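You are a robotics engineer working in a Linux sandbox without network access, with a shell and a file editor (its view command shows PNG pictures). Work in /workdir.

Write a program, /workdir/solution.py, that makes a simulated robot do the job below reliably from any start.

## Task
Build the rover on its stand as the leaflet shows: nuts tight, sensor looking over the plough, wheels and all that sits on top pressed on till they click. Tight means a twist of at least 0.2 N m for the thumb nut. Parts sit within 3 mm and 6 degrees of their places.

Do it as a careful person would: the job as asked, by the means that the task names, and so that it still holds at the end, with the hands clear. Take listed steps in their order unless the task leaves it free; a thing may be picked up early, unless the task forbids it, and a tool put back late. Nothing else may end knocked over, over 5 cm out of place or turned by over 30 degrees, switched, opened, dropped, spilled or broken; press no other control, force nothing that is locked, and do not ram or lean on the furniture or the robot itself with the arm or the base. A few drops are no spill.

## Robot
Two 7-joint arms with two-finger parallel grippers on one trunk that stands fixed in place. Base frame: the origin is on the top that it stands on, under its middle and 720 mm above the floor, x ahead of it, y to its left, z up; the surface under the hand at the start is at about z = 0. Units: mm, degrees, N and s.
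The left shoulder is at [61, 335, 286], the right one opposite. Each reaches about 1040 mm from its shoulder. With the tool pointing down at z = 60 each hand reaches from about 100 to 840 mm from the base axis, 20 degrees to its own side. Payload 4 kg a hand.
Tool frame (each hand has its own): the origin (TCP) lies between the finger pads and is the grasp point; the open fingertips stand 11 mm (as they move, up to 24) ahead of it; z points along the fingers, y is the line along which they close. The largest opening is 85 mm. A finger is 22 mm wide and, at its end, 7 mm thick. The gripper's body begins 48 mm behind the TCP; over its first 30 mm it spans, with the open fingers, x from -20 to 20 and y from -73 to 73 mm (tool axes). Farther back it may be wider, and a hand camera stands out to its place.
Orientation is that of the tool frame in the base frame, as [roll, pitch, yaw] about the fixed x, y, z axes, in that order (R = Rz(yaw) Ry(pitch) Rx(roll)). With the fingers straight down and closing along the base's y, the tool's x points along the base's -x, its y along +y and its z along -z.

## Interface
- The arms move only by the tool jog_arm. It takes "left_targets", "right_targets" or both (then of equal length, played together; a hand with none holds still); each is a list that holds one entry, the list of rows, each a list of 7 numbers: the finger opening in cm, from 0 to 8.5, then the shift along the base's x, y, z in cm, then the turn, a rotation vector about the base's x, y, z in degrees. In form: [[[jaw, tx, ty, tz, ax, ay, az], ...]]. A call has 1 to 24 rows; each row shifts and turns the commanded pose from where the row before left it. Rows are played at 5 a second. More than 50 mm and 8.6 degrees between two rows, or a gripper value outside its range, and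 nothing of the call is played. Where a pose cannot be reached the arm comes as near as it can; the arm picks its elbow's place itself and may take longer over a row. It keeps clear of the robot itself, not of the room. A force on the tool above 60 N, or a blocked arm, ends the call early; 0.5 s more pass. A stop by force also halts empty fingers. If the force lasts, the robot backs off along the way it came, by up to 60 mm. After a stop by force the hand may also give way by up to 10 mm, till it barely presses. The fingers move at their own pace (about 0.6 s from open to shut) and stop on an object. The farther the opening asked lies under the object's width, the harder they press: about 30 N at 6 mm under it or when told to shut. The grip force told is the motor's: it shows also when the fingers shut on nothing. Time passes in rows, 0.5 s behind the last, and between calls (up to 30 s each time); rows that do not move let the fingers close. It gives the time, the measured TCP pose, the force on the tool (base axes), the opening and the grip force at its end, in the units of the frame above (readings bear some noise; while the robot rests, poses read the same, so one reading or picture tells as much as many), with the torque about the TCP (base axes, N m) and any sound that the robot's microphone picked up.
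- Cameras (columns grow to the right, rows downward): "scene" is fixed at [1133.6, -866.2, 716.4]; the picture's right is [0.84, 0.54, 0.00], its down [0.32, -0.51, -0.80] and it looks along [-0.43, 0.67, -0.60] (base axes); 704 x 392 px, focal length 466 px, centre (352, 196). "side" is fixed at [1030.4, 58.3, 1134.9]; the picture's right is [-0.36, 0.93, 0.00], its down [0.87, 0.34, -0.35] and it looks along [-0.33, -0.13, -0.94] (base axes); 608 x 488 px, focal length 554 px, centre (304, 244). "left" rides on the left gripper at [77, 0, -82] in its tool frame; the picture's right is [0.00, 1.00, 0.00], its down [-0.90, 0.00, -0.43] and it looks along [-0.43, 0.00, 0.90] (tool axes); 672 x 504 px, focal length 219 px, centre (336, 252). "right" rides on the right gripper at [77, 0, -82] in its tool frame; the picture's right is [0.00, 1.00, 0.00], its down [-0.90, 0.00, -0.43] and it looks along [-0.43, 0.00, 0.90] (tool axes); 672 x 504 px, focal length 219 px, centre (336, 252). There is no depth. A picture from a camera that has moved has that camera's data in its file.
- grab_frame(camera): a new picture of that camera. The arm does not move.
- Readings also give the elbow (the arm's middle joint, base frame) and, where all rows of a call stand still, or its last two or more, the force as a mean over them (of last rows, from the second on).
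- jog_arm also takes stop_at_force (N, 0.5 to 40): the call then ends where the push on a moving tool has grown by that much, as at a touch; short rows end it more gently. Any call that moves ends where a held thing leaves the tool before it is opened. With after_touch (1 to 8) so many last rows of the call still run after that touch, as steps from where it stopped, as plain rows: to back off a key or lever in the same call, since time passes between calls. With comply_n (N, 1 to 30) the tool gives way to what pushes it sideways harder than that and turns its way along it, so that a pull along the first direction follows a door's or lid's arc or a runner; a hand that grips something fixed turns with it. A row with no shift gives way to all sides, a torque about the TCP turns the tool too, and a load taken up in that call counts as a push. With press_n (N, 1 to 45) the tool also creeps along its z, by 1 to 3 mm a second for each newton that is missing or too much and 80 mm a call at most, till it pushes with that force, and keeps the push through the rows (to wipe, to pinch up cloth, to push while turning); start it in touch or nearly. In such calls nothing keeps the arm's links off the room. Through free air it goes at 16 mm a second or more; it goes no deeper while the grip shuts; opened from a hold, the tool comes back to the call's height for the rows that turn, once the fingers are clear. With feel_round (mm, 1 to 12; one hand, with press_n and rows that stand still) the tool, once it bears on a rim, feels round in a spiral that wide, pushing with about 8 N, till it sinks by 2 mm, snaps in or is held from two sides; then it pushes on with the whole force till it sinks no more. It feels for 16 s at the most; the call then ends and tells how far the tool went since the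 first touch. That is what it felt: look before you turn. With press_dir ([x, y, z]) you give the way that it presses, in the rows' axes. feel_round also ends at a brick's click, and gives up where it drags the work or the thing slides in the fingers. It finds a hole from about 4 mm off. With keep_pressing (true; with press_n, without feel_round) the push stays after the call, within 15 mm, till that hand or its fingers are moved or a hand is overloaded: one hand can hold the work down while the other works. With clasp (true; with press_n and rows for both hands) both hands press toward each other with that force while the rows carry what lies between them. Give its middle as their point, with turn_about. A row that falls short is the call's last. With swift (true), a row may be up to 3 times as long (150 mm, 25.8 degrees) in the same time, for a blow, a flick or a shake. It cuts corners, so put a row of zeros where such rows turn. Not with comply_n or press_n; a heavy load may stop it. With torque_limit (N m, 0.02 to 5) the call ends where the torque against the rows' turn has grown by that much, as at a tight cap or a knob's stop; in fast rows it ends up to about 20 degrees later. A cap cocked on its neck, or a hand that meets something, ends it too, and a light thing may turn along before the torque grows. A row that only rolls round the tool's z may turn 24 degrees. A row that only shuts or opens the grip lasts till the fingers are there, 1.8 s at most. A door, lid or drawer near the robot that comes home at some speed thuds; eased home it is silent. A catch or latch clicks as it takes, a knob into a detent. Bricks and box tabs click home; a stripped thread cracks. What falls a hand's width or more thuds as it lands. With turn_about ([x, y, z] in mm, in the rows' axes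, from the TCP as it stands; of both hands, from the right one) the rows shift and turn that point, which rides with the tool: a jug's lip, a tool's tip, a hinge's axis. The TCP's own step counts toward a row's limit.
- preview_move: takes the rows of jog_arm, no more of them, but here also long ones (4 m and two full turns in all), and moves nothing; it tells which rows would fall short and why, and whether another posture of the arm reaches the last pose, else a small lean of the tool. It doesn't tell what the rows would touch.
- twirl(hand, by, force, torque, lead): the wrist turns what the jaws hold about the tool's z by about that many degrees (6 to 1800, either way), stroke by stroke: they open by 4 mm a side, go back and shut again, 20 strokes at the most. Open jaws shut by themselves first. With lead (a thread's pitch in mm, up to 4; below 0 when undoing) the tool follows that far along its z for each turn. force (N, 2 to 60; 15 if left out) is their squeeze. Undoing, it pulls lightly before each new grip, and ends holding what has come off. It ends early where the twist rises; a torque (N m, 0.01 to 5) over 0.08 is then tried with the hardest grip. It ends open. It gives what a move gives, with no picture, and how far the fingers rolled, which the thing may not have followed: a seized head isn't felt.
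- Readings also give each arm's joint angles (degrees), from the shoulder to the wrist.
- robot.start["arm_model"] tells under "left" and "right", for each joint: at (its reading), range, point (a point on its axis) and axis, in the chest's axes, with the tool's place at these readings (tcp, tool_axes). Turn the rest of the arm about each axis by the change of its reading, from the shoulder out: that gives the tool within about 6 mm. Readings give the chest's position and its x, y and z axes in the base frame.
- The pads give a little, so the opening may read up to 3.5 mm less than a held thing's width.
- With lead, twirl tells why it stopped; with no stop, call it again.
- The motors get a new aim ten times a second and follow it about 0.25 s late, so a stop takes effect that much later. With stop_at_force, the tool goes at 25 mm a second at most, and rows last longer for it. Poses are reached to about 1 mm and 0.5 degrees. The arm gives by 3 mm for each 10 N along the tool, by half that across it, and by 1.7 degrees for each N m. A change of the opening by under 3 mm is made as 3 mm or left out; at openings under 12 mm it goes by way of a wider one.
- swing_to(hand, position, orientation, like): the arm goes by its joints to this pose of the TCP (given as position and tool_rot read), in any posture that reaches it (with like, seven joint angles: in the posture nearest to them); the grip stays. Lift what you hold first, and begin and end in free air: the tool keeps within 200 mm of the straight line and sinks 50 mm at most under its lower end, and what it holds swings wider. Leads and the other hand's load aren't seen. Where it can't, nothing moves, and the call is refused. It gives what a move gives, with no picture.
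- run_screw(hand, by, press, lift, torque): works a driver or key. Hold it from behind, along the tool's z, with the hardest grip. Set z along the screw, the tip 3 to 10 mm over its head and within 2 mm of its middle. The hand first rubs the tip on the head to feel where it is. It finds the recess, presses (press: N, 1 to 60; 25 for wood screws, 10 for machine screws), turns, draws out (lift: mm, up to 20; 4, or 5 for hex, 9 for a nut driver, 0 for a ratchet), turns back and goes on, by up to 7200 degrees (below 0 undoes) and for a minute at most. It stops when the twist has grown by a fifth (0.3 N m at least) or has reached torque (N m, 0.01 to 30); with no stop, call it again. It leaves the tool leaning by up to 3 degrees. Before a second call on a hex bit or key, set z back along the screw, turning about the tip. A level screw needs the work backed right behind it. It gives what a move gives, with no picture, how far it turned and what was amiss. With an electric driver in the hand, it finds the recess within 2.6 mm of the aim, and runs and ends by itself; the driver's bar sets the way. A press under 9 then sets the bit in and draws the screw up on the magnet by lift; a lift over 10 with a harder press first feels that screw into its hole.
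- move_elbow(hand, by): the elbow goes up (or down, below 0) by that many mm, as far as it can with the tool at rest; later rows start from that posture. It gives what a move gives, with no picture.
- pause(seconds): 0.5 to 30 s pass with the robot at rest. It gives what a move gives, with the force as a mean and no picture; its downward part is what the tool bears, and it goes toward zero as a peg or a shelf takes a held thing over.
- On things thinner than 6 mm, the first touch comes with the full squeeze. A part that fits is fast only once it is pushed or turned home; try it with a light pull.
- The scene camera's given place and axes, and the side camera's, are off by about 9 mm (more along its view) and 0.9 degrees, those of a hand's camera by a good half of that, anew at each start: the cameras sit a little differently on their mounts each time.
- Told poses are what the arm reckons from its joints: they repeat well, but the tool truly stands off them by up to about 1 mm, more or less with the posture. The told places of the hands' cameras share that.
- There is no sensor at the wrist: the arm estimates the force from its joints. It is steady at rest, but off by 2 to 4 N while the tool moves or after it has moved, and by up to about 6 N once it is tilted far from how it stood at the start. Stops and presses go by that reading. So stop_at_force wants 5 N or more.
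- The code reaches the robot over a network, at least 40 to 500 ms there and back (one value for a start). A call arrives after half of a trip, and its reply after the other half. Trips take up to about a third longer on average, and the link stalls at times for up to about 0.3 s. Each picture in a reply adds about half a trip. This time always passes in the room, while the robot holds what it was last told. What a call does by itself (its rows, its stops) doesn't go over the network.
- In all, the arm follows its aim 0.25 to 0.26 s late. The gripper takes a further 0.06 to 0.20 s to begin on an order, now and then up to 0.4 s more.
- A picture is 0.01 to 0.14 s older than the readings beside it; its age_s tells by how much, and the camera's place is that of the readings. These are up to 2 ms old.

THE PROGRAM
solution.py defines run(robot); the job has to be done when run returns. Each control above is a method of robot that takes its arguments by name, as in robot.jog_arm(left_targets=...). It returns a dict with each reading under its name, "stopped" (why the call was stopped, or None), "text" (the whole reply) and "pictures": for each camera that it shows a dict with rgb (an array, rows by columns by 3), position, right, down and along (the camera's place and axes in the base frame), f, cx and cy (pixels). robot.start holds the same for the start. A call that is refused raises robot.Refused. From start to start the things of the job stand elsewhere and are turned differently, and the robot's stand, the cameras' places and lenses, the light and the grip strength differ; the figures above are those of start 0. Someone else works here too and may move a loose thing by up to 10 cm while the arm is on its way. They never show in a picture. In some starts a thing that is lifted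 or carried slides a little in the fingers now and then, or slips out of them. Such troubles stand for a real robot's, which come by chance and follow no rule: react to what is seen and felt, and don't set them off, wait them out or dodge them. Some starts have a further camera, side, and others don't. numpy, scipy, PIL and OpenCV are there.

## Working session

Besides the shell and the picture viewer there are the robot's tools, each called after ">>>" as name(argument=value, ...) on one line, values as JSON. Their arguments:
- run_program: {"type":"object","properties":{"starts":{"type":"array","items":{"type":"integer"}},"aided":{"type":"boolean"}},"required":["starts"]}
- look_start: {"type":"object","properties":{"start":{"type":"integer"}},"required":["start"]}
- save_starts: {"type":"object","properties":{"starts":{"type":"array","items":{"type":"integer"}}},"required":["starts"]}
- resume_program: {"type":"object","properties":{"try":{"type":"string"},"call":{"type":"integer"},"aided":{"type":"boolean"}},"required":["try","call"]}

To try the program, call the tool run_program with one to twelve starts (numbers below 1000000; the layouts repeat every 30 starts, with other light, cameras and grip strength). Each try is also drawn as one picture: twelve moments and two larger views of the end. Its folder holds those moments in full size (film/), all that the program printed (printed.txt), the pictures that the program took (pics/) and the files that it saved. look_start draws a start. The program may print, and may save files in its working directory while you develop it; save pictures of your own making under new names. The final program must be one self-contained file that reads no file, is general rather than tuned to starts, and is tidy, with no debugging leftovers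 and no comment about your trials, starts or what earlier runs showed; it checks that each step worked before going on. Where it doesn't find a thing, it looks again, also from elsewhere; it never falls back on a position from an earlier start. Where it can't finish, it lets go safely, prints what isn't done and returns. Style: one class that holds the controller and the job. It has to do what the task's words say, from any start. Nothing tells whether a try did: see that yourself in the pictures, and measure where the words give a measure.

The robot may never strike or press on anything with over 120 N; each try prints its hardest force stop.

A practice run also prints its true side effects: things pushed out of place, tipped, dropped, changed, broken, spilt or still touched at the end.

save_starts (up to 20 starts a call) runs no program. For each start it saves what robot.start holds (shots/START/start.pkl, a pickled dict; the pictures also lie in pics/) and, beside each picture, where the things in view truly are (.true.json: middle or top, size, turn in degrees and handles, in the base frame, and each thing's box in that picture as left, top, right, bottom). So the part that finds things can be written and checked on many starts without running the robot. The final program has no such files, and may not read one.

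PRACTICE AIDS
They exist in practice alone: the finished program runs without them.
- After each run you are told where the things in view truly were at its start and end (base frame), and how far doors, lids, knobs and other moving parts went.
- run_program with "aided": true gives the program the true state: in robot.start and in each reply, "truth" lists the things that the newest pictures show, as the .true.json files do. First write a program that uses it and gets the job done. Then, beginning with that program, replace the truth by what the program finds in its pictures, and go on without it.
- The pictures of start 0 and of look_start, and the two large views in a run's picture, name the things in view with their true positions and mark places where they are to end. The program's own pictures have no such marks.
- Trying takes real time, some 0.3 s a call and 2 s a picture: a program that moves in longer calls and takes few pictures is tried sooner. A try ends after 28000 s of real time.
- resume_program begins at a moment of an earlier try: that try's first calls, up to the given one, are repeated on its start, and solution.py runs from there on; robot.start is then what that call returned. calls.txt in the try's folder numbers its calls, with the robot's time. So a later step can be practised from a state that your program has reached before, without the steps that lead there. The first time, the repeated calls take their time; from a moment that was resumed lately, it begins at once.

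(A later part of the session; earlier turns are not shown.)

```bash
cd /workdir; sed -n 346,680p src/s6_job.py
```

```text
        seen = sighting(thing.kind, thing.pose, [view], (4, 4, 0.3, 0.5, 0.5, 5))
        thing.lost = True
        if seen.match < FAIR and seen.edges < CERTAIN:
            raise RuntimeError(f"the {thing.kind} isn't where it was")
        thing.pose = levelled(seen.pose)
        aim = thing.pose @ plan.grip.aim @ pose((0, plan.take.shift, 0))
        self.opening = float(plan.take.opening)
        self.move(aim @ pose(-(HOVER - 10) * UP))
        return aim

    def pick(self, plan):
        """Grips a part and lifts it."""
        thing, aim = plan.thing, self.approach(plan)
        self.ease(aim)
        self.settle(aim)
        self.open_to(0, -plan.take.shift)
        self.play(np.zeros(6), 1)
        width = float(self.reading("width"))
        if abs(width - plan.grip.width) > 3:
            self.open_to(max(width + 8, plan.take.opening))
            raise RuntimeError(f"the fingers missed the {thing.kind}")
        thing.lost = False
        self.load = Record(thing=thing, frame=inv(plan.grip.frame), width=width, home=thing.pose)
        self.move(shifted(self.tool(), 25 * UP), pace=8)
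        self.move(shifted(self.tool(), (HOVER - 25) * UP))

    def drag(self, plan):
        """Slides a part over the table with the fingertips on its top."""
        shift = (plan.goal - plan.thing.pose)[:3, 3]
        aim = self.approach(plan)
        self.ease(aim @ pose(-7 * UP))
        self.jog(aim @ pose(3 * UP), pace=2, stop_at_force=5)
        self.jog(shifted(self.tool(), shift), pace=4, press_n=7, press_dir=(-UP).tolist())
        plan.thing.pose = plan.goal
        self.move(self.tool() @ pose(-HOVER * UP), pace=15)

    def tool_for(self, frame):
        """The tool pose that puts the load at a pose."""
        return frame @ inv(self.load.frame)

    def let_go(self, fingers):
        self.load = None
        self.open_to(fingers.opening, fingers.shift)
        self.move(self.tool() @ pose(-HOVER * UP), pace=15)

    def push_home(self, way, idle):
        """Pushes the load straight on, ever harder, till it clicks; then takes the push off.

        The arm bends aside under a push, so each step also undoes the drift and the side force.
        idle is the force that was read in free air.
        """
        start, sent = self.tool(), np.zeros(6)
        for _ in range(16):
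            tool, force = self.tool(), self.reading("force") - idle
            if self.clicked or -force @ way > FIRM or (tool - start)[:3, 3] @ way > 14:
                break
            aside = (start - tool)[:3, 3] + 0.15 * force
            step = np.r_[(aside + (2.5 - aside @ way) * way) / 10, turn_of(start @ inv(tool))]
            self.play(step, 1)
            sent += step
        self.play((np.r_[(self.tool() - start)[:3, 3] / 10, 0, 0, 0] - sent) / 5, 5)

    def insert(self, plan):
        """Brings the load into its seat and presses it home; gives whether it is home.

        If not, it has at least gone in so far that it stays there.
        """
        def shortfall():
            return (goal - self.tool() @ self.load.frame)[:3, 3] @ way - traits.slack

        traits, self.clicked = PARTS[plan.thing.kind], False
        way = (self.chassis.pose @ plan.seat)[:3, :3] @ traits.way
        ahead = -(traits.entry + 5) * way
        self.travel(self.tool_for(shifted(plan.goal, ahead + 40 * UP)))
        for attempt in range(3):
            entry = self.tool_for(shifted(self.measure_seat(plan.goal), ahead))
            self.move(shifted(entry, max(0, min(40, self.tool()[2, 3] - entry[2, 3])) * UP))
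            self.ease(entry)
            goal = self.measure_seat(plan.goal)
            self.settle(self.tool_for(shifted(goal, ahead)))
            idle = self.reading("force")
            self.jog(self.tool_for(shifted(goal, 2 * way)), pace=2, stop_at_force=6)
            if not self.clicked and (attempt or shortfall() > (3 if traits.clicks else 1.5)):
                self.play(np.zeros(6), 6, press_n=12, press_dir=way.tolist(), feel_round=3)
            entered = shortfall() < 0.7 * traits.entry
            if traits.clicks and entered and not self.clicked:
                self.push_home(way, idle)
            if traits.clicks and self.clicked:
                return True
            error = norm((self.measure_seat(plan.goal) - self.load.thing.pose)[:3, 3])
            if not traits.clicks and error < 3 + traits.slack:
                return True
            if traits.clicks and attempt and way[2] < -0.9 and error < 0.7 * traits.entry:
                return self.clicked
            self.jog(shifted(self.tool(), -2 * way), pace=1)
            if traits.clicks and self.clicked:
                return True
            self.move(shifted(self.tool(), ahead), pace=8)
        raise RuntimeError(f"the {plan.thing.kind} doesn't go into its seat")

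    def tighten(self, stud):
        """Runs the nut down its stud till the twist shows that it is tight."""
        self.open_to(38)
        self.settle(shifted(upright(self.tool()), (stud - self.tool()[:3, 3]) * [1, 1, 0]))
        for _ in range(6):
            stopped = self.call("twirl", hand=self.hand, by=720, force=20, torque=0.35, lead=1)
            if "torque asked" in str(stopped):
                return
        raise RuntimeError("the nut doesn't get tight")

    def mount(self, plan):
        """Seats the load, lets go of it and checks it."""
        thing, home = plan.thing, self.insert(plan)
        goal, self.load, thing.lost = self.load.goal, None, True
        if not home:
            self.let_go(plan.put)
            raise RuntimeError(f"the {thing.kind} needs another grip to be pressed home")
        if thing.kind == "nut":
            self.tighten(goal[:3, 3])
        self.loose = [t for t in self.loose if t is not thing]
        mounted = altered(thing, pose=plan.goal, seat=plan.seat, lost=False,
                          fast=PARTS[thing.kind].clicks or thing.kind == "nut")
        self.note_built(self.built + [mounted])
        self.let_go(plan.put)
        self.open_to(WIDE)
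        self.confirm(mounted, [self.look()])

    def set_down(self, goal, fingers):
        """Puts the load down."""
        self.travel(self.tool_for(shifted(goal, HOVER * UP)))
        self.measure_load(self.look())
        self.ease(self.tool_for(shifted(goal, 25 * UP)))
        self.ease(self.tool_for(shifted(goal, 6 * UP)))
        self.jog(self.tool_for(shifted(goal, -2 * UP)), pace=2, stop_at_force=5)
        thing = self.load.thing
        thing.pose, thing.lost = goal, min(tilts_from_rests(thing.kind, goal)) > 3
        self.let_go(fingers)

    # ---- choosing

    def free_seats(self, kind):
        return [s for s in PARTS[kind].seats if not any(np.allclose(s, t.seat) for t in self.built)]

    def in_the_way(self, thing, seat):
        """The loose parts that lie where a part has to pass into its seat."""
        traits, goal = PARTS[thing.kind], self.chassis.pose @ seat
        frames = [shifted(goal @ pose(-traits.way * back), up * UP)
                  for back in (0, 10, traits.entry + 5) for up in (0, 20)]
        return [t for t in self.loose
                if t is not thing and not t.lost and crowds(t, thing.kind, frames, 4)]

    def room(self, *but):
        return room_of(self.things(but), self.shunned)

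    def plan_mount(self, thing, room, limit=DEAREST):
        best = None
        for seat in self.free_seats(thing.kind):
            if not any(t is other for t in self.in_the_way(thing, seat) for other in room.things):
                plan = plan_move(room, thing, self.chassis.pose @ seat,
                                 0.6 if thing.kind == "nut" else 8, limit)
                if plan:
                    best, limit = altered(plan, seat=seat), plan.cost
        return best

    def free_spots(self, thing):
        """Bare places on the table with room for a part, the handiest first."""
        cloud, spots = self.room(thing).cloud[::3, :2], []
        rover = inv(self.chassis.pose)
        for x, y in product(range(420, 761, 20), range(-480, 481, 20)):
            spot = np.array([x, y + self.chassis.pose[1, 3], 0])
            room = min(norm(cloud - spot[:2], axis=1).min(),
                       max(abs(carry(rover, spot)) - [130, 105, 0])) - SHAPES[thing.kind].radius
            far = max(norm((spot - shoulder_of(hand))[:2]) for hand in HANDS)
            if room > -0.4 * SHAPES[thing.kind].radius:
                spots.append((max(far, 660) + 5 * max(30 - room, 0), spot))
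        chosen = []
        for _, spot in sorted(spots, key=lambda pair: pair[0]):
            if len(chosen) < 10 and all(norm(spot - other) > 90 for other in chosen):
                chosen.append(spot)
        return chosen

    def places_at(self, spot, room, kind, attitude):
        """The poses in which a part can lie at a spot, clear of the things around it."""
        shape = SHAPES[kind]
        frames = [resting(shape, heading @ attitude) for heading in turns("z", 8)]
        frames = [shifted(f, (spot - carry(f, shape.middle)) * [1, 1, 0]) for f in frames]
        return [f for f in frames if gap_to(shape, carry(inv(f), room.cloud)) > 12]

    def plan_chain(self, thing, attitudes, spot, room, limit):
        """The first of the moves that take a part through some attitudes at a spot, or None."""
        if attitudes[0] is MOUNTED:
            return self.plan_mount(thing, room, limit)
        best = None
        for goal in self.places_at(spot, room, thing.kind, attitudes[0]):
            plan = plan_move(room, thing, goal, limit=limit)
            if plan and attitudes[1:]:
                then = self.plan_chain(altered(thing, pose=goal), attitudes[1:], spot, room,
                                       limit - plan.cost)
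                plan = then and altered(plan, cost=plan.cost + then.cost)
            if plan:
                best, limit = plan, plan.cost
        return best

    def plan_relay(self, thing, *attitudes, limit=DEAREST):
        """A move to a free spot, into the first attitude, from where the others can follow."""
        room, best = self.room(thing), None
        for count, spot in enumerate(self.free_spots(thing) if grippable(room, thing) else ()):
            best = self.plan_chain(thing, attitudes, spot, room, best.cost if best else limit) or best
            if best and best.cost < 16 + 8 * count:
                break
        return best

    def helpful_moves(self, thing):
        """Tries moves that clear the way for a part, turn it the right way up or draw it out."""
        blocking = min((self.in_the_way(thing, s) for s in self.free_seats(thing.kind)), key=len)
        near = [t for t in self.loose if t is not thing and not t.lost
                and min(norm(middle_of(t) - middle_of(by)) for by in (thing, self.chassis)) < 220]
        free = grippable(self.room(thing), thing)
        blocking += [t for t in near if (self.plan_mount(thing, self.room(thing, t)) if free
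                                         else grippable(self.room(thing, t), thing))]
        traits, tilts = PARTS[thing.kind], tilts_from_rests(thing.kind, thing.pose)
        better = [attitude for rank in range(np.argmin(tilts) + (min(tilts) > 10))
                  for attitude in [traits.rests[rank]] + traits.tipping.get(rank, [])]
        for other in blocking:
            rest = nearest_rest(other)
            yield self.plan_relay(other, rest, MOUNTED) or self.plan_relay(other, rest)
        for attitude in better:
            yield self.plan_relay(thing, attitude)
        for attitude in better + [MOUNTED]:
            yield self.plan_relay(thing, nearest_rest(thing), attitude)
        for other in ([] if free else [thing]) + blocking:
            yield plan_drag(self.room(other), other)
        yield self.plan_relay(thing, nearest_rest(thing))

    def next_move(self, kind):
        """The move that mounts a part of this kind, or one that makes that possible."""
        parts = [t for t in self.loose if t.kind == kind and not t.lost]
        plan = cheapest(self.plan_mount(thing, self.room(thing)) for thing in parts)
        if not plan or plan.cost > 25:
            limit, rest = plan.cost - 4 if plan else DEAREST, PARTS[kind].rests[0]
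            plan = cheapest(self.plan_relay(t, rest, MOUNTED, limit=limit) for t in parts) or plan
        for thing in parts:
            plan = plan or next(filter(None, self.helpful_moves(thing)), None)
        if not plan:
            for thing in parts:
                thing.lost = True
            raise RuntimeError(f"no {kind} is within reach" if parts else f"no {kind} was found")
        return plan

    # ---- the steps

    def carry_out(self, plan):
        """Does a move; one that goes wrong is shunned from then on."""
        self.shunned += [plan.thing.pose @ plan.grip.aim, plan.goal @ plan.grip.aim]
        if not plan.grip.width:
            self.drag(plan)
        elif plan.seat is None:
            self.pick(plan)
            self.set_down(plan.goal, plan.put)
        else:
            self.pick(plan)
            self.mount(plan)
        del self.shunned[-2:]

    def put_away(self):
        """Puts the load back where it came from, or else on a free spot."""
        load, room = self.load, self.room(self.load.thing)
        homes, load.home = [load.home] if load.home is not None else [], None
        spots = product(PARTS[load.thing.kind].rests, self.free_spots(load.thing))
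        for goal in homes + [place for attitude, spot in spots
                             for place in self.places_at(spot, room, load.thing.kind, attitude)]:
            tool = self.tool_for(goal)
            put = lean_of(tool) < STEEPEST and access(room, self.hand, tool, load.width)
            if put and put.cost < 9:
                self.shunned.append(tool)
                self.set_down(goal, put)
                return
        self.jog(shifted(self.tool(), -self.tool()[2, 3] * UP), pace=4, stop_at_force=5)
        load.thing.pose, load.thing.lost = self.tool() @ load.frame, True
        self.let_go(Record(opening=load.width + 12, shift=0))

    def complete(self, kind):
        """Fills all the seats of one kind of part, trying anew after a mishap."""
        for _ in range(len(self.free_seats(kind)) + SPARE_MOVES):
            try:
                if self.load:
                    self.put_away()
                if self.missing(kind):
                    self.recover_missing(kind)
                self.carry_out(self.next_move(kind))
            except (RuntimeError, self.robot.Refused) as mishap:
                print(f"Trying again: {mishap}.")
                self.jog(self.raised(self.tool(), self.tool()[2, 3] + 50), pace=10)
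            if not self.free_seats(kind):
                return
        raise RuntimeError(f"the {kind} couldn't be mounted")

    def inspect(self):
        """Looks whether all that shows on the finished rover is still in its seat."""
        views = self.look_around(self.chassis.pose[:3, 3], 230)
        for thing in [t for t in self.built if PARTS[t.kind].clicks]:
            try:
                self.confirm(thing, views)
            except RuntimeError as fault:
                print(f"To be mended: {fault}.")

    def stand_clear(self):
        if self.load:
            self.put_away()
        self.park()

    def build(self):
        self.take_stock()
        for _ in range(2):
            kinds = [kind for kind in PARTS if self.free_seats(kind)]
            for kind in kinds:
                self.complete(kind)
            if kinds:
                self.inspect()

    def run(self):
        for stage in (self.build, self.stand_clear):
            try:
                stage()
            except (RuntimeError, self.robot.Refused) as trouble:
                print(f"Stopped: {trouble}.")
        left = [f"{len(self.free_seats(kind))} x {kind}" for kind in PARTS if self.free_seats(kind)]
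        print(f"Not mounted: {', '.join(left)}." if left else "The rover is built.")


def run(robot):
    RoverBuilder(robot).run()
```

```bash
cd /workdir; cat src/s1_geometry.py src/s3_vision.py; cat dev/wrap.py dev/L.py dev/drop.py dev/rep.py dev/lg.sh dev/sum.py
```

```text
"""Builds the rover on its stand, step by step as the leaflet shows.

Every thing is modelled as a few coloured convex prisms. The hand cameras find the things by
their colours and measure them by their edges; a planner picks the hand and the grip that suit
both the place where a part lies and its seat. Units are mm, degrees and N; poses are 4 x 4.
"""
from functools import lru_cache
from itertools import product
from types import SimpleNamespace as Record

import cv2
import numpy as np
from numpy.linalg import inv, norm
from scipy.optimize import least_squares
from scipy.spatial.distance import cdist
from scipy.spatial.transform import Rotation

# ---------------------------------------------------------------------------------- geometry

UP = np.array([0.0, 0.0, 1.0])
SIDES = (-1, 1)
BLACK, PALE, BLUE, RED, GREEN, YELLOW, METAL, ANY = range(8)


def altered(record, **changes):
    return Record(**{**vars(record), **changes})


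def pose(at=(0, 0, 0), **turns):
    """The frame at a place, turned about its own axes in the order given."""
    frame = np.eye(4)
    for axis, angle in turns.items():
        i, j = ("xyz".index(axis) + np.array([1, 2])) % 3
        c, s = np.cos(np.radians(angle)), np.sin(np.radians(angle))
        frame[:, [i, j]] = frame[:, [i, j]] @ [[c, -s], [s, c]]
    frame[:3, 3] = at
    return frame


def motion(steps):
    """The pose for a shift and a rotation vector, or the poses for an array of them."""
    frames = np.tile(np.eye(4), (*steps.shape[:-1], 1, 1))
    turn = Rotation.from_rotvec(steps[..., 3:6].reshape(-1, 3), degrees=True)
    frames[..., :3, :3] = turn.as_matrix().reshape(*steps.shape[:-1], 3, 3)
    frames[..., :3, 3] = steps[..., :3]
    return frames


def shifted(frame, shift):
    return pose(shift) @ frame


def turned(frame, turn):
    """The pose, turned on the spot by a rotation vector."""
    return motion(np.r_[frame[:3, 3], turn]) @ shifted(frame, -frame[:3, 3])


def turn_of(frame):
    return Rotation.from_matrix(frame[:3, :3]).as_rotvec(degrees=True)


def angle_between(a, b):
    return np.degrees(np.arccos(np.clip(a @ b, -1, 1)))


def carry(frame, points):
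    return np.asarray(points, float) @ frame[:3, :3].T + frame[:3, 3]


def unit(vectors):
    return vectors / np.maximum(norm(vectors, axis=-1, keepdims=True), 1e-9)


def span(extent):
    return (-extent, extent) if np.isscalar(extent) else extent


def prism(colour, section, extent, axis=2, smooth=False, solid=True, edged=True):
    """A convex section drawn out along an axis; one that isn't solid only marks its far rim."""
    corners = np.array([np.roll([a, b, c], axis + 1) for c in span(extent) for a, b in section])
    return Record(colour=colour, corners=corners * 1.0, smooth=smooth, solid=solid, edged=edged)


def box(colour, x, y, z, **options):
    (x0, x1), (y0, y1) = span(x), span(y)
    return prism(colour, [(x0, y0), (x1, y0), (x1, y1), (x0, y1)], z, **options)


def rod(colour, radius, extent, at=(0, 0), **options):
    count = 8 if radius < 5 else 14 if radius < 10 else 24
    angles = (np.arange(count) + 0.5) * 2 * np.pi / count
    radius *= np.pi / count / np.sin(np.pi / count)
    section = np.c_[np.cos(angles), np.sin(angles)] * radius + at
    return prism(colour, section, extent, smooth=True, **options)


def hole(radius, level, at=(0, 0), facing=1, axis=2):
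    return rod(ANY, radius, (level - facing, level), at, axis=axis, solid=False)


def faces_of(corners):
    """The outward planes of a prism: its sides, then its two ends."""
    count = len(corners) // 2
    axis, rim = corners[count] - corners[0], corners[:count]
    normals = unit(np.vstack([np.cross(np.roll(rim, -1, 0) - rim, axis), axis, axis]))
    origins = np.vstack([rim, corners[0], corners[count]])
    normals *= np.sign(((origins - corners.mean(0)) * normals).sum(1))[:, None]
    return np.c_[normals, -(normals * origins).sum(1)]


def bulk_of(prisms):
    """What the tests for touching and hiding need of some prisms."""
    faces = [faces_of(p.corners) for p in prisms if p.solid]
    corners = np.vstack([p.corners for p in prisms])
    middle = (corners.min(0) + corners.max(0)) / 2
    return Record(prisms=prisms, walls=np.vstack(faces), corners=corners, middle=middle,
                  firsts=np.cumsum([0] + [len(f) for f in faces[:-1]]),
                  radius=norm(corners - middle, axis=1).max())


def distance_to(shape, points):
    """How far points lie outside a shape; inside it is below zero."""
    heights = shape.walls[:, :3] @ points.T + shape.walls[:, 3:]
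    return np.min([part.max(0) for part in np.split(heights, shape.firsts[1:])], 0)


def hidden_by(shape, eye, points):
    start = (shape.walls[:, :3] @ eye + shape.walls[:, 3] + 0.05).astype("f4")
    end = (points @ shape.walls[:, :3].T + shape.walls[:, 3] + 0.05).astype("f4")
    with np.errstate(all="ignore"):
        crossing = start / (start - end)
    enters = np.where(start > 0, np.where(end > 0, 2, crossing), 0)
    leaves = np.where((start <= 0) & (end > 0), crossing, 1)
    return (np.maximum.reduceat(enters, shape.firsts, 1)
            < np.minimum.reduceat(leaves, shape.firsts, 1)).any(1)


def skin_of(corners, spacing):
    """Points all over a prism, and the number of the face that each lies on."""
    count = len(corners) // 2
    ends = [list(range(count)), list(range(count, 2 * count))]
    sides = [[i, (i + 1) % count, (i + 1) % count + count, i + count] for i in range(count)]
    points, faces = [], []
    for face, ring in enumerate(sides + ends):
        for k in range(1, len(ring) - 1):
            origin = corners[ring[0]]
            legs = corners[ring[k:k + 2]] - origin
            share = norm(np.cross(*legs)) / 2 / spacing ** 2
            number = int(share + len(points) * 0.618 % 1)
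            mix = (np.arange(number)[:, None] + len(faces) + 1) * [0.7549, 0.5698] % 1
            points.append(origin + np.where(mix.sum(1, keepdims=True) > 1, 1 - mix, mix) @ legs)
            faces += [face] * number
    return np.vstack(points), faces


def shape_of(prisms, spacing=2.5):
    """Prisms with their edges and with coloured points on their outside."""
    shape = bulk_of(prisms)
    planes, edges, skin = np.empty((0, 4)), [], []
    for p in prisms:
        n, first, faces = len(p.corners) // 2, len(planes), faces_of(p.corners)
        planes = np.vstack([planes, faces])
        for i in range(n if p.edged else 0):
            j = (i + 1) % n
            kinds = [(i + n, j + n, i, n + 1, True), (i, j, i, n, True),
                     (j, j + n, i, j, not p.smooth)]
            for a, b, f, g, sharp in kinds if p.solid else [(i + n, j + n, n + 1, n + 1, True)]:
                edges.append((p.corners[a], p.corners[b] - p.corners[a],
                              (first + f, first + g), sharp))
        if p.solid:
            points, on = skin_of(p.corners, spacing)
            skin.append(np.c_[points, faces[on, :3], np.full(len(on), p.colour)])
    skin = np.vstack(skin)
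    skin = skin[distance_to(shape, skin[:, :3] + 0.2 * skin[:, 3:6]) > 0.1]
    shape.points, shape.normals, shape.colours = skin[:, :3], skin[:, 3:6], skin[:, 6].astype(int)
    shape.starts, shape.runs, shape.between, shape.sharp = map(np.array, zip(*edges))
    shape.planes = planes
    cloud = np.vstack([shape.corners, shape.points])
    shape.cloud = cloud[np.unique(cloud // (2 * spacing), axis=0, return_index=True)[1]]
    return shape


# ------------------------------------------------------------------------------------ vision


def view_of(picture, mount=np.eye(4), tool=None, opening=None):
    """A picture with its camera's pose; a hand camera's fingers are marked as blind."""
    told = pose(picture["position"])
    axes = np.transpose([picture[name] for name in ("right", "down", "along")])
    told[:3, :3] = Rotation.from_matrix(axes).as_matrix()
    image = cv2.GaussianBlur(np.asarray(picture["rgb"], "f4"), (0, 0), 0.6)
    view = Record(image=image, told=told, pose=told @ mount, focal=picture["f"],
                  centre=np.array([picture["cx"], picture["cy"]]) - 0.5,
                  open=np.ones(image.shape[:2], "u1"), screens=[], tints=[])
    if tool is not None:
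        blot(view, view.open, gripper(round(opening)).prisms[2:], tool, 2)
    bench = np.array(list(product(range(300, 900, 10), range(-600, 600, 10), [0])))
    pixels = project(view, bench)
    wood = sample(image, pixels[sample(view.open, pixels) > 0])
    wood = wood[(wood[:, 0] > wood[:, 1]) & (wood[:, 1] > 1.1 * wood[:, 2])]
    view.wood = np.median(wood if len(wood) > 20 else image.reshape(-1, 3), 0)
    return view


def project(view, points):
    seen = (points - view.pose[:3, 3]) @ view.pose[:3, :3]
    return view.focal * seen[..., :2] / np.maximum(seen[..., 2:], 1) + view.centre


def sample(image, pixels):
    """The picture's values at any array of places; zero outside of it."""
    flat = pixels.reshape(-1, 2).astype("f4")
    grid = np.pad(flat, ((0, 512 - len(flat) % 512), (0, 0))).reshape(-1, 512, 2)
    values = cv2.remap(image, grid, None, cv2.INTER_LINEAR).reshape(-1, *image.shape[2:])
    return values[:len(flat)].reshape(pixels.shape[:-1] + image.shape[2:])


def blot(view, mask, prisms, frame, border):
    """Clears the part of a mask that some prisms cover."""
    for p in prisms:
        outline = cv2.convexHull(project(view, carry(frame, p.corners)).round().astype("i4"))
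        cv2.fillConvexPoly(mask, outline, 0)
        if border:
            cv2.polylines(mask, [outline], True, 0, 2 * border)


def without(view, things, border=1):
    """The view, blind also where these things stand."""
    mask = view.open.copy()
    for thing in things:
        blot(view, mask, SHAPES[thing.kind].prisms, thing.pose, border)
    return altered(view, open=mask)


def unexplained(view, things):
    """The view without the colours that these things account for."""
    tints = tints_of(view).copy()
    for colour in range(ANY):
        mask = np.ones_like(view.open)
        for thing in things:
            blot(view, mask, [p for p in SHAPES[thing.kind].prisms if colour in (p.colour, METAL)
                              or colour <= PALE and p.colour >= METAL], thing.pose, 1)
        tints[..., colour] *= mask
    return altered(view, tints=[tints])


def in_sight(view, shape, frame, points):
    """Which points of a shape are hidden neither by itself nor by the view's screens."""
    shown = sample(view.open, project(view, carry(frame, points))) > 0
    for screen, place in [(shape, frame)] + [(SHAPES[s.kind], s.pose) for s in view.screens]:
        apart = norm(carry(place, screen.middle) - carry(frame, shape.middle))
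        if apart < shape.radius + screen.radius + 60:
            shown[shown] = ~hidden_by(screen, carry(inv(place), view.pose[:3, 3]),
                                      carry(inv(place) @ frame, points[shown]))
    return shown


def outline_of(shape, frame, view):
    """Points on the edges that the view shows of a shape, and the edges' directions."""
    eye = carry(inv(frame), view.pose[:3, 3])
    facing = (shape.planes[:, :3] @ eye + shape.planes[:, 3] > 0)[shape.between]
    edges = np.flatnonzero((facing[:, 0] != facing[:, 1]) | (facing[:, 0] & shape.sharp))
    ends = np.cumsum(norm(shape.runs[edges], axis=1))
    marks = np.arange(0.5, ends[-1], max(1.5, ends[-1] / 1200))
    index = np.searchsorted(ends, marks)
    directions = unit(shape.runs[edges[index]])
    points = (shape.starts + shape.runs)[edges[index]] - (ends[index] - marks)[:, None] * directions
    shown = in_sight(view, shape, frame, points)
    return points[shown], directions[shown]


def match_edges(view, frame, points, directions, reach):
    """For points on a shape's edges, where the picture has an edge within reach (pixels)."""
    pixels = project(view, carry(frame, points))
    along = unit(project(view, carry(frame, points + 0.1 * directions)) - pixels)
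    across = along[:, ::-1] * [1, -1]
    steps = np.arange(-reach - 1, reach + 1.01, 0.5)
    lines = pixels[:, None] + steps[:, None] * across[:, None]
    left, middle, right = (sample(view.image, lines + k * along[:, None]) / view.wood
                           for k in (-1, 0, 1))
    profile = (left + middle + right) / 3
    slope = norm(profile[:, 2:] - profile[:, :-2], axis=2)
    before, peak, after = slope[:, :-2], slope[:, 1:-1], slope[:, 2:]
    is_edge = (peak >= before) & (peak > after) & (peak > norm(left - right, axis=2)[:, 2:-2])
    is_edge &= sample(view.open, lines[:, 2:-2]) > 0
    merit = is_edge * np.sqrt(peak) * np.exp(-(steps[2:-2] / reach) ** 2)
    best = np.arange(len(points)), merit.argmax(1)
    bend = np.minimum(before - 2 * peak + after, -1e-6)
    offsets = steps[2:-2][best[1]] + (is_edge * 0.25 * (before - after) / bend)[best]
    return Record(view=view, points=points, across=across, offsets=offsets,
                  strength=np.sqrt(np.minimum(peak, 0.4)),
                  pixels=pixels + offsets[:, None] * across,
                  weights=is_edge[best] * np.clip((peak[best] - 0.03) / 0.1, 0, 1))


def misses(match, frame, view=None):
    """By how many pixels the edges of a shape at this pose miss the picture's."""
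    pixels = project(view or match.view, carry(frame, match.points))
    return ((pixels - match.pixels) * match.across).sum(1)


def best_step(matches, slopes, freedom):
    """Of many steps within the freedom, the one that lays a shape's edges on the strongest."""
    strength = np.vstack([m.strength for m in matches])
    picks, width = np.arange(0, len(strength), len(strength) // 700 + 1), strength.shape[1]
    rng, steps = np.random.default_rng(0), np.zeros((1, 6))
    for spread in (1, 0.4, 0.15):
        jumps = rng.uniform(-spread, spread, (900, 6)) * freedom
        steps = np.vstack([steps, np.resize(steps, (900, 6)) + jumps])
        columns = np.round(2 * steps @ slopes[:, picks]).astype(int) + width // 2
        merits = strength[picks, columns.clip(0, width - 1)] * (columns >= 0) * (columns < width)
        steps = steps[np.argsort(-merits.sum(1))[:15]]
    return steps[0]


def fit(shape, frame, views, freedom, reaches=(9, 2.5, 2, 1.5), axes=np.eye(4)):
    """Moves a shape till its edges meet the pictures'; gives its pose and the share that do.

    freedom is how far it may be off along and about the axes.
    """
    pivot = axes.copy()
    pivot[:3, 3] = carry(frame, shape.middle)
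    rest, step, stiffness = inv(pivot) @ frame, np.zeros(6), 4 / (np.square(freedom) + 1e-6)
    for reach in reaches:
        matches = [match_edges(v, frame, *outline_of(shape, frame, v), reach) for v in views]
        weights = np.concatenate([m.weights for m in matches])
        trials = [pivot @ motion(step + nudge) @ rest for nudge in 0.01 * np.eye(7, 6)]
        errors = np.array([np.concatenate([misses(m, t) for m in matches]) for t in trials])
        slopes = (errors[:6] - errors[6]) * 100
        change = best_step(matches, slopes, freedom) if reach > 5 else np.zeros(6)
< truncated lines 331-361 >
...ED', k, kw, e); raise
            G.n += 1
            if k == 'grab_frame':
                G.truth = r.get('truth'); return r
            h = G.b.hand
            hard = [l for l in r['text'].split('\n') if l.startswith('hardest')]
            if hard and hard[0] != s.hard: s.hard = hard[0]; log('   !!ARM', G.n, k, hard[0])
            if sys._getframe(3).f_code.co_name == 'push_home':
                ld = G.b.load; T = pose(r[h + '_position']); T[:3, :3] = Rotation.from_euler('xyz', r[h + '_tool_rot'], degrees=True).as_matrix()
                log(f'   push #{G.n}', dw(ld.goal, T @ ld.frame), r[h + '_force'], r['stopped'] or '', r.get('heard') or '')
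            elif r['stopped'] or r.get('heard') or 'press_n' in kw or k == 'twirl':
                ld = G.b.load; T = pose(r[h + '_position']); T[:3, :3] = Rotation.from_euler('xyz', r[h + '_tool_rot'], degrees=True).as_matrix()
                log(f'   #{G.n} t{r["time_s"]} {k}', {a: v for a, v in kw.items() if a in ('press_n', 'feel_round', 'stop_at_force', 'by')}, 'off', dw(G.goal, T @ ld.frame) if ld and hasattr(G, 'goal') else r[h + '_position'], 'F', r[h + '_force'], 'w', r[h + '_width'], str(r['stopped'])[:48], 'HEARD ' + str(r['heard']) if r.get('heard') else '', r.get('fingers rolled', ''))
            return r
        return f
_look = RoverBuilder.look
def look(self):
    v = _look(self); v.n = G.n
    G.views.append(dict(n=G.n, hand=self.hand, tool=self.tool(), width=float(self.reading('width')), mount=self.mounts[self.hand], truth=G.truth))
    return v
RoverBuilder.look = look
_fit = fit
def fit(shape, frame, views, freedom, *a, **kw):
    r = _fit(shape, frame, views, freedom, *a, **kw)
    if sys._getframe(1).f_code.co_name in ('measure_seat', 'measure_rover'):
        log(f'     rover #{views[0].n} {r[1]:.2f}', dw(frame, r[0])); G.fits.append(dict(n=views[0].n, kind='chassis', prior=frame, pose=r[0], match=r[1], by='rover', built=copy.deepcopy(G.b.built)))
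    return r
_sighting = sighting
def sighting(kind, frame, views, freedom, **kw):
    r = _sighting(kind, frame, views, freedom, **kw); by = sys._getframe(1).f_code.co_name
    if (len(views) == 1 or by == 'is_seated' and views) and by not in ('search', 'spot', 'sightings') and hasattr(views[0], 'n'):
        tr = [np.array(t['centre']) - middle_of(r) for t in G.truth or [] if t['name'].endswith(kind)]
        A = kw.get('axes', np.eye(4))
        m = pose(SHAPES[kind].middle)
        log(f'     {by} #{views[0].n} {kind} {r.match:.2f}', dw(inv(A) @ frame @ m, inv(A) @ r.pose @ m), f'truth{min(tr, key=norm)}' if tr else '')
        G.fits.append(dict(n=views[0].n, kind=kind, prior=frame, pose=r.pose, match=r.match, by=by, screens=copy.deepcopy(views[0].screens)))
    return r
_next = RoverBuilder.next_move
def next_move(self, kind):
    G.cks.append((G.n, copy.deepcopy({k: v for k, v in vars(self).items() if k not in ('robot', 'state', 'rover')})))
    dump()
    p = _next(self, kind); G.goal = p.goal
    log(f'@{G.n} t{self.state["time_s"]} {kind}: {p.thing.kind} from {p.thing.pose[:3, 3]} to {p.goal[:3, 3]} {p.hand} cost {p.cost:.0f} lean {lean_of(p.thing.pose @ p.grip.aim):.0f}/{lean_of(p.goal @ p.grip.aim):.0f} ' + (f'w{p.grip.width} open {p.take.opening:.0f}/{p.put.opening:.0f} r{np.argmin(tilts_from_rests(p.thing.kind, p.goal))}+{min(tilts_from_rests(p.thing.kind, p.goal)):.0f} {"SEAT" if p.seat is not None else "TABLE"}' if p.grip.width else 'DRAG'))
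    return p
RoverBuilder.next_move = next_move
_review = RoverBuilder.review
def review(self, views, middle, reach, trusted):
    G.reviews.append(dict(ns=[v.n for v in views], middle=middle, reach=reach, trusted=trusted, truth=G.truth, b=copy.deepcopy({k: v for k, v in vars(self).items() if k not in ('robot', 'state', 'rover')})))
    old = [(t, t.lost) for t in self.loose]; t0 = time.process_time()
    _review(self, views, middle, reach, trusted); o = ''
    for t in self.loose:
        if all(t is not u or l != t.lost for u, l in old):
            tr = [np.array(x['centre']) - middle_of(t) for x in G.truth or [] if x['name'].endswith(t.kind)]; tl = tilts_from_rests(t.kind, t.pose)
            o += f' {t.kind}{"?" if t.lost else ""} {t.match:.2f} {middle_of(t).round().astype(int)} r{np.argmin(tl)}+{min(tl):.0f}' + (f' err{min(map(norm, tr)):.0f}' if tr else '')
    G.reviews[-1]['after'] = copy.deepcopy([t for t in self.loose if all(t is not u for u, l in old)])
    log(f'   review #{G.n} R{len(G.reviews) - 1} v{len(views)} {time.process_time() - t0:.0f}s:{o}')
RoverBuilder.review = review
def dump():
    pickle.dump(dict(views=G.views, fits=G.fits, cks=G.cks, reviews=G.reviews), open('log.pkl', 'wb'))
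_print = print
def print(*a, **kw):
    if 'file' not in kw: _print('>>>', G.n, *a, file=LOG, flush=True)
    _print(*a, **kw)
def run(robot):
    b = G.b = RoverBuilder(Proxy(robot))
    if robot.start['time_s'] > 0:
        folder, n = open('/workdir/tmp/resume.txt').read().split(); G.n = int(n)
        vars(b).update([c for k, c in pickle.load(open(f'/workdir/runs/{folder}/log.pkl', 'rb'))['cks'] if k == G.n][0])
        b.rover = shape_of(SHAPES['chassis'].prisms + [altered(p, corners=carry(inv(b.chassis.pose) @ t.pose, p.corners)) for t in b.built for p in SHAPES[t.kind].prisms], 8)
        RoverBuilder.take_stock = lambda self: None
        for t in b.built: t.fast = PARTS[t.kind].clicks or t.kind == 'nut'
    try:
        (globals().get('experiment') or RoverBuilder.run)(b)
    except Exception:
        print(traceback.format_exc())
    dump()
    print('built', len(b.built), 't', b.state['time_s'], 'real', round(time.time() - G.t0), 'cpu', round(time.process_time()), 'MB', resource.getrusage(0).ru_maxrss // 1000)
import pickle,sys,glob,time,os
os.environ['OMP_NUM_THREADS']='1';os.environ['OPENBLAS_NUM_THREADS']='1'
sys.path.insert(0,'/workdir/dev')
from u import sheet,gam
open('/workdir/dev/sol.py','w').write(''.join(open(f).read() for f in sorted(glob.glob('/workdir/src/s*.py'))))
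from sol import *
import sol
np.set_printoptions(precision=2,suppress=True,linewidth=200)
NAMES={'drive motor':'motor','motor clamp':'clamp','rover battery':'battery','thumb nut':'nut','rover wheel':'wheel','deck':'deck','controller':'controller','plough':'plough'}
def tool_of(p):
    h=p['cam']; T=pose(p['state'][h+'_position']); T[:3,:3]=Rotation.from_euler('xyz',p['state'][h+'_tool_rot'],degrees=True).as_matrix(); return T
def mk(p,mount=np.eye(4)):
    v=view_of(p,mount,tool_of(p),p['state'][p['cam']+'_width']) if p['cam'] in('left','right') else view_of(p)
    v.cam=p['cam']; v.tag=p['tag']; return v
def shots(i,run=13): return pickle.load(open(f'/workdir/runs/{run:03d}_start{i}/shots.pkl','rb'))
def starts(i):
    s=pickle.load(open(f'/workdir/shots/{i}/start.pkl','rb')); return [dict(p,cam=c,tag='start',state=s) for c,p in s['pictures'].items()]
def truth(S):
    return list({(t['name'],tuple(t['centre'])):t for s in S for t in s['truth'] or []}.values())
def draw(v,things,scale=2,crop=None):
    im=cv2.resize(gam(np.clip(v.image,0,255).astype('u1'),.8),None,fx=scale,fy=scale,interpolation=cv2.INTER_CUBIC)
    for k,T in things:
        for q in project(v,carry(T,outline_of(SHAPES[k],T,v)[0])): cv2.circle(im,tuple(((q+.5)*scale).astype(int).tolist()),0 if scale<3 else 1,(0,255,0),-1)
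    if crop:
        c=((project(v,carry(things[0][1],SHAPES[things[0][0]].middle))+.5)*scale); im=cv2.getRectSubPix(im,(crop,crop),tuple(np.clip(c,0,[im.shape[1]-1,im.shape[0]-1]).round().tolist()))
    return im
def desc(T): return f"{T[:3,3].round(1)} {Rotation.from_matrix(T[:3,:3]).as_euler('xyz',degrees=True).round(1)}"
import json
from PIL import Image
class Run:
    def __init__(s,name):
        s.d=glob.glob(f'/workdir/runs/{name}')[0]; vars(s).update(pickle.load(open(s.d+'/log.pkl','rb'))); s.V={v['n']:v for v in s.views}
    def view(s,n):
        m=s.V[n]; F=sorted([f[:-4] for f in glob.glob(s.d+'/pics/*.png') if not os.path.basename(f).startswith('000')],key=lambda f:int(os.path.basename(f).split('_')[0])); f=F[len(F)-len(s.views)+list(s.V).index(n)]; assert f.endswith(m['hand']); p=json.load(open(f+'.json')); p['rgb']=np.array(Image.open(f+'.png').convert('RGB'))
        v=view_of(p,m['mount'],m['tool'],m['width']); v.tool=m['tool']; v.truth=m['truth']; v.n=n; v.width=m['width']; v.hand=m['hand']; return v
    def at(s,n): return [f for f in s.fits if f['n']==n]
    def builder(s,n):
        b=RoverBuilder(Record(start=None)); vars(b).update([c for k,c in s.cks if k<=n][-1]); return b
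def zoom(v,things,p,w=160,size=640,mask=True):
    c=project(v,np.array(p,float)); sc=size/w; M=np.array([[sc,0,size/2-sc*c[0]],[0,sc,size/2-sc*c[1]]])
    im=cv2.warpAffine(gam(np.clip(v.image,0,255).astype('u1'),.7),M,(size,size),flags=cv2.INTER_CUBIC)
    if mask:
        m=cv2.warpAffine(v.open*255,M,(size,size))>127; im[m^np.roll(m,1,0)|m^np.roll(m,1,1)]=(0,128,255)
    for (k,T),col in zip(things,[(0,255,0),(255,0,0),(255,0,255)]*9):
        for q in project(v,carry(T,outline_of(SHAPES[k] if isinstance(k,str) else k,T,v)[0])): cv2.circle(im,tuple((M@[*q,1]).round().astype(int).tolist()),1,col,-1)
    return im
COL=[(30,30,30),(200,200,200),(40,80,220),(220,30,30),(30,160,60),(220,190,20),(130,130,150),(160,120,120)]
def topmap(b,extra=(),sc=0.55):
    y0=b.chassis.pose[1,3]+620; im=np.full((int(780*sc),int(1240*sc),3),(235,215,180),'u1')
    px=lambda P:np.c_[(y0-P[:,1])*sc,(960-P[:,0])*sc].round().astype('i4')
    L=[(carry(t.pose,p.corners),p.colour) for t in b.things() for p in SHAPES[t.kind].prisms if p.solid]
    for C,c in sorted(L,key=lambda a:a[0][:,2].max()): cv2.fillConvexPoly(im,cv2.convexHull(px(C)),COL[c])
    for h in HANDS: cv2.circle(im,tuple(px(shoulder_of(h)[None])[0].tolist()),int(723*sc),(0,0,0),1)
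    for sh,T in extra:
        for p in sh.prisms: cv2.polylines(im,[cv2.convexHull(px(carry(T,p.corners)))],True,(255,0,255),1)
    return im
def stock(i):
    b=RoverBuilder(Record(start=None)); vars(b).update(pickle.load(open('/workdir/dev/B13.pkl','rb'))[i])
    for t in b.loose: t.pose=levelled(t.pose)
    return b
def rv(R,i):
    r=R.reviews[i]; b=RoverBuilder(Record(start=None)); vars(b).update(pickle.loads(pickle.dumps(r['b']))); return b,[R.view(n) for n in r['ns']],r
# ---- test: let things fall
_swing = RoverBuilder.swing
RNG = np.random.default_rng()
TODROP = {k: RNG.integers(len(PARTS[k].seats)) for k in PARTS if RNG.random() < float(open('/workdir/tmp/pdrop.txt').read())}
def swing(self, route):
    if self.load and self.load.thing.kind in TODROP:
        k = self.load.thing.kind; TODROP[k] -= 1
        if TODROP[k] == -1:
            f = RNG.uniform(-0.35, 1.1); n = int(np.clip(f, 0, 1) * (len(route.path) - 1)); step = np.zeros(6)
            if n > 1:
                T = arm_of(self.hand, route.path[n])[1]
                if f < 0.85: step[:2] = unit((route.ends[1] - T)[:2, 3]) * RNG.uniform(0.5, 2.5)
                _swing(self, Record(ends=[route.ends[0], T], path=route.path[:n + 1]))
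            else: self.move(shifted(self.tool(), -RNG.uniform(0, 45) * UP))
            print(f'DROP {k} f{f:.2f} z{lowest(SHAPES[k], self.tool() @ self.load.frame):.0f}')
            self.opening = min(85., self.load.width + 14); self.play(step, 3); self.open_to(0); self.play(np.zeros(6), 2)
    _swing(self, route)
RoverBuilder.swing = swing
SPARE_MOVES = 8
def build(self):
    self.take_stock(); skip = False
    for kind in PARTS:
        if self.free_seats(kind) and not (skip and kind in ('clamp', 'nut', 'wheel', 'controller')):
            try: self.complete(kind); skip = False
            except (RuntimeError, GiveUp) as e:
                print('FAILED', e); skip = True
                for t in self.loose: t.lost = t.lost and t.kind != kind
    self.inspect()
RoverBuilder.build = build

_nm = RoverBuilder.next_move
class GiveUp(Exception): pass
def next_move(self, kind):
    try: p = _nm(self, kind); G.bad = 0; return p
    except RuntimeError as e:
        G.bad = getattr(G, 'bad', 0) + 1
        if G.bad > 1 or 'found' in str(e): G.bad = 0; raise GiveUp(str(e))
        raise
RoverBuilder.next_move = next_move
def print(*a, **kw):
    if 'file' not in kw: _print('>>>', G.n, *a, file=LOG, flush=True)
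    if 'file' in kw or not str(a[0]).startswith(('Trying', 'DROP', 'FAILED', 'built')): _print(*a, **kw)
import glob
def rep(old,new,n=1):
    hits=[(f,open(f).read()) for f in sorted(glob.glob('/workdir/src/s*.py'))]
    c=sum(s.count(old) for f,s in hits)
    if c==0 or (n and c!=n): print('!!!! MATCHES',c,old[:90]); return
    for f,s in hits:
        if old in s: open(f,'w').write(s.replace(old,new))
def block(first,nxt,new):
    for f in sorted(glob.glob('/workdir/src/s*.py')):
        s=open(f).read()
        if first in s:
            a=s.index(first); b=s.index(nxt,a+1) if nxt else len(s); open(f,'w').write(s[:a]+new+s[b:]); return
    print('!!!! NO BLOCK',first)
#!/bin/bash
# lg.sh run start from to
awk -v a=$3 -v b=$4 '{ if (match($0,/[#@][0-9]+|^>>> [0-9]+/)) { s=substr($0,RSTART,RLENGTH); gsub(/[^0-9]/,"",s); n=s+0 } if (n>=a && n<=b) print }' /workdir/runs/$(printf %03d $1)_start$2/log.txt | sed "s/stopped in row [0-9]* ([a-z]* hand)://; s/jog_arm //; s/measure_load/ld/; s/^ *//; s/'//g; s/stop_at_force/stop/; s/-0\.0/0/g; s/\([ [|]\)0\.0/\10/g; s/the force on the.*/force/" | awk '{ if ($1=="ld" && p==$2) next; p=($1=="ld")?$2:""; print }' | cut -c1-${5:-170}
import sys,glob,re
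for d in sorted(glob.glob(f'/workdir/runs/{int(sys.argv[1]):03d}_*'),key=lambda d:int(d.split('start')[1])):
    if len(sys.argv)>2 and d.split('start')[1] not in sys.argv[2:]: continue
    o='== '+d.split('/')[-1]; prev=None
    for l in open(d+'/log.txt'):
        w=l.split()
        if not w: continue
        if l[0]=='@':
            lean=re.search(r'lean (\S+)',l)[1]
            o+=f" | {w[0][1:]}{w[3][:3]}"+{'SEAT':'','TABLE':'>T','DRAG':'>D'}[w[-1]]+('' if max(map(int,lean.split('/')))<16 else ' '+lean)
        elif l.startswith('>>>'): o+='\n  '+l[4:].strip().replace('Trying again: the ','').replace(' out of the fingers','')
        elif '!!ARM' in l and not re.search(r' 0(\.0)? N',l) : o+='\n   '+l.strip()[:230]+'\n  '
        elif 'REFUSED' in l: o+=' REF'
        elif w[0]=='push': o+='.'+('*' if 'snap' in l else '')
        elif w[0]=='review': o+=' {'+' '.join(w[2:4]+w[5:])+'}'
        elif w[0][0]=='#':
            if 'feel_round' in l: o+=' f'
            elif 'press_n' in l: o+=' P'
            elif 'twirl' in l: o+='t'
            elif "'stop_at_force': 6" not in l and "'stop_at_force': 5" not in l and ' None ' not in l: o+=' STOP'+w[0]
            if 'HEARD' in l: h=l.split('HEARD ')[1].strip(); o+='*' if h=='snap' else f'<{h}>'
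        elif w[0]=='measure_load':
            if prev and prev[1]==w[1]:
                if float(w[3])>float(prev[3])+.1: o+=f" slid{w[1]}"
                elif float(prev[3])<.33: o+=f" low{w[1]}"
            prev=w
        elif l[0] not in ' @' or w[0]=='File': o+='\n'+l.rstrip()
    print(o)
```

```bash
cd /workdir; head -24 dev/wrap.py | cut -c1-220; tail -12 src/s3_vision.py; ls runs | tail -30 | tr '\n' ' '; nproc; free -m; df -h . | tail -1
```

```text
# ======================= development logging (not part of the program)
import pickle, os, sys, time, copy, traceback, resource
np.set_printoptions(precision=1, suppress=True, linewidth=220)
G = Record(n=0, reviews=[], views=[], fits=[], cks=[], b=None, truth=None, t0=time.time())
def dl(A, B):
    D = inv(A) @ B
    return '[' + ' '.join(f'{x:.1f}' for x in D[:3, 3]) + '|' + ' '.join(f'{x:.1f}' for x in turn_of(D)) + ']'
def dw(A, B):
    return '[' + ' '.join(f'{x:.1f}' for x in (B - A)[:3, 3]) + '|' + ' '.join(f'{x:.1f}' for x in turn_of(B @ inv(A))) + ']'
LOG = open('log.txt', 'w')
def log(*a):
    print(*a, file=LOG, flush=True)
class Proxy:
    def __init__(s, r): s.r = r; s.start = r.start; s.Refused = r.Refused; s.hard = ''
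    def __getattr__(s, k):
        def f(**kw):
            try: r = getattr(s.r, k)(**kw)
            except s.Refused as e:
                log('   REFUSED', k, kw, e); raise
            G.n += 1
            if k == 'grab_frame':
                G.truth = r.get('truth'); return r
        slopes = (errors[:6] - errors[6]) * 100
        change = best_step(matches, slopes, freedom) if reach > 5 else np.zeros(6)
        for scale in () if reach > 5 else (reach, reach / 2, reach / 3):
            weighted = slopes * weights / (1 + ((errors[6] + change @ slopes) / scale) ** 2) ** 2
            change = -np.linalg.solve(weighted @ slopes.T + np.diag(stiffness),
                                      weighted @ errors[6] + stiffness * step)
        step += change
        frame = pivot @ motion(step) @ rest
    met = np.minimum(3 * weights, 1) * np.exp(-((errors[6] + change @ slopes) / 0.9) ** 2)
    return frame, met.sum() / (len(met) + 10)


013_start1 013_start10 013_start11 013_start2 013_start3 013_start4 013_start5 013_start6 013_start7 013_start8 013_start9 014_start7 014_start8 015_start10 015_start11 015_start12 015_start13 015_start14 015_start15 015_start26 015_start27 016_start13 017_start13 018_start16 018_start17 018_start18 018_start19 018_start20 018_start21 018_start22 2
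               total        used        free      shared  buff/cache   available
Mem:            3984         299        3471          13         448        3685
Swap:              0           0           0
/dev/vda        252G  3.5G   78G   5% /
```

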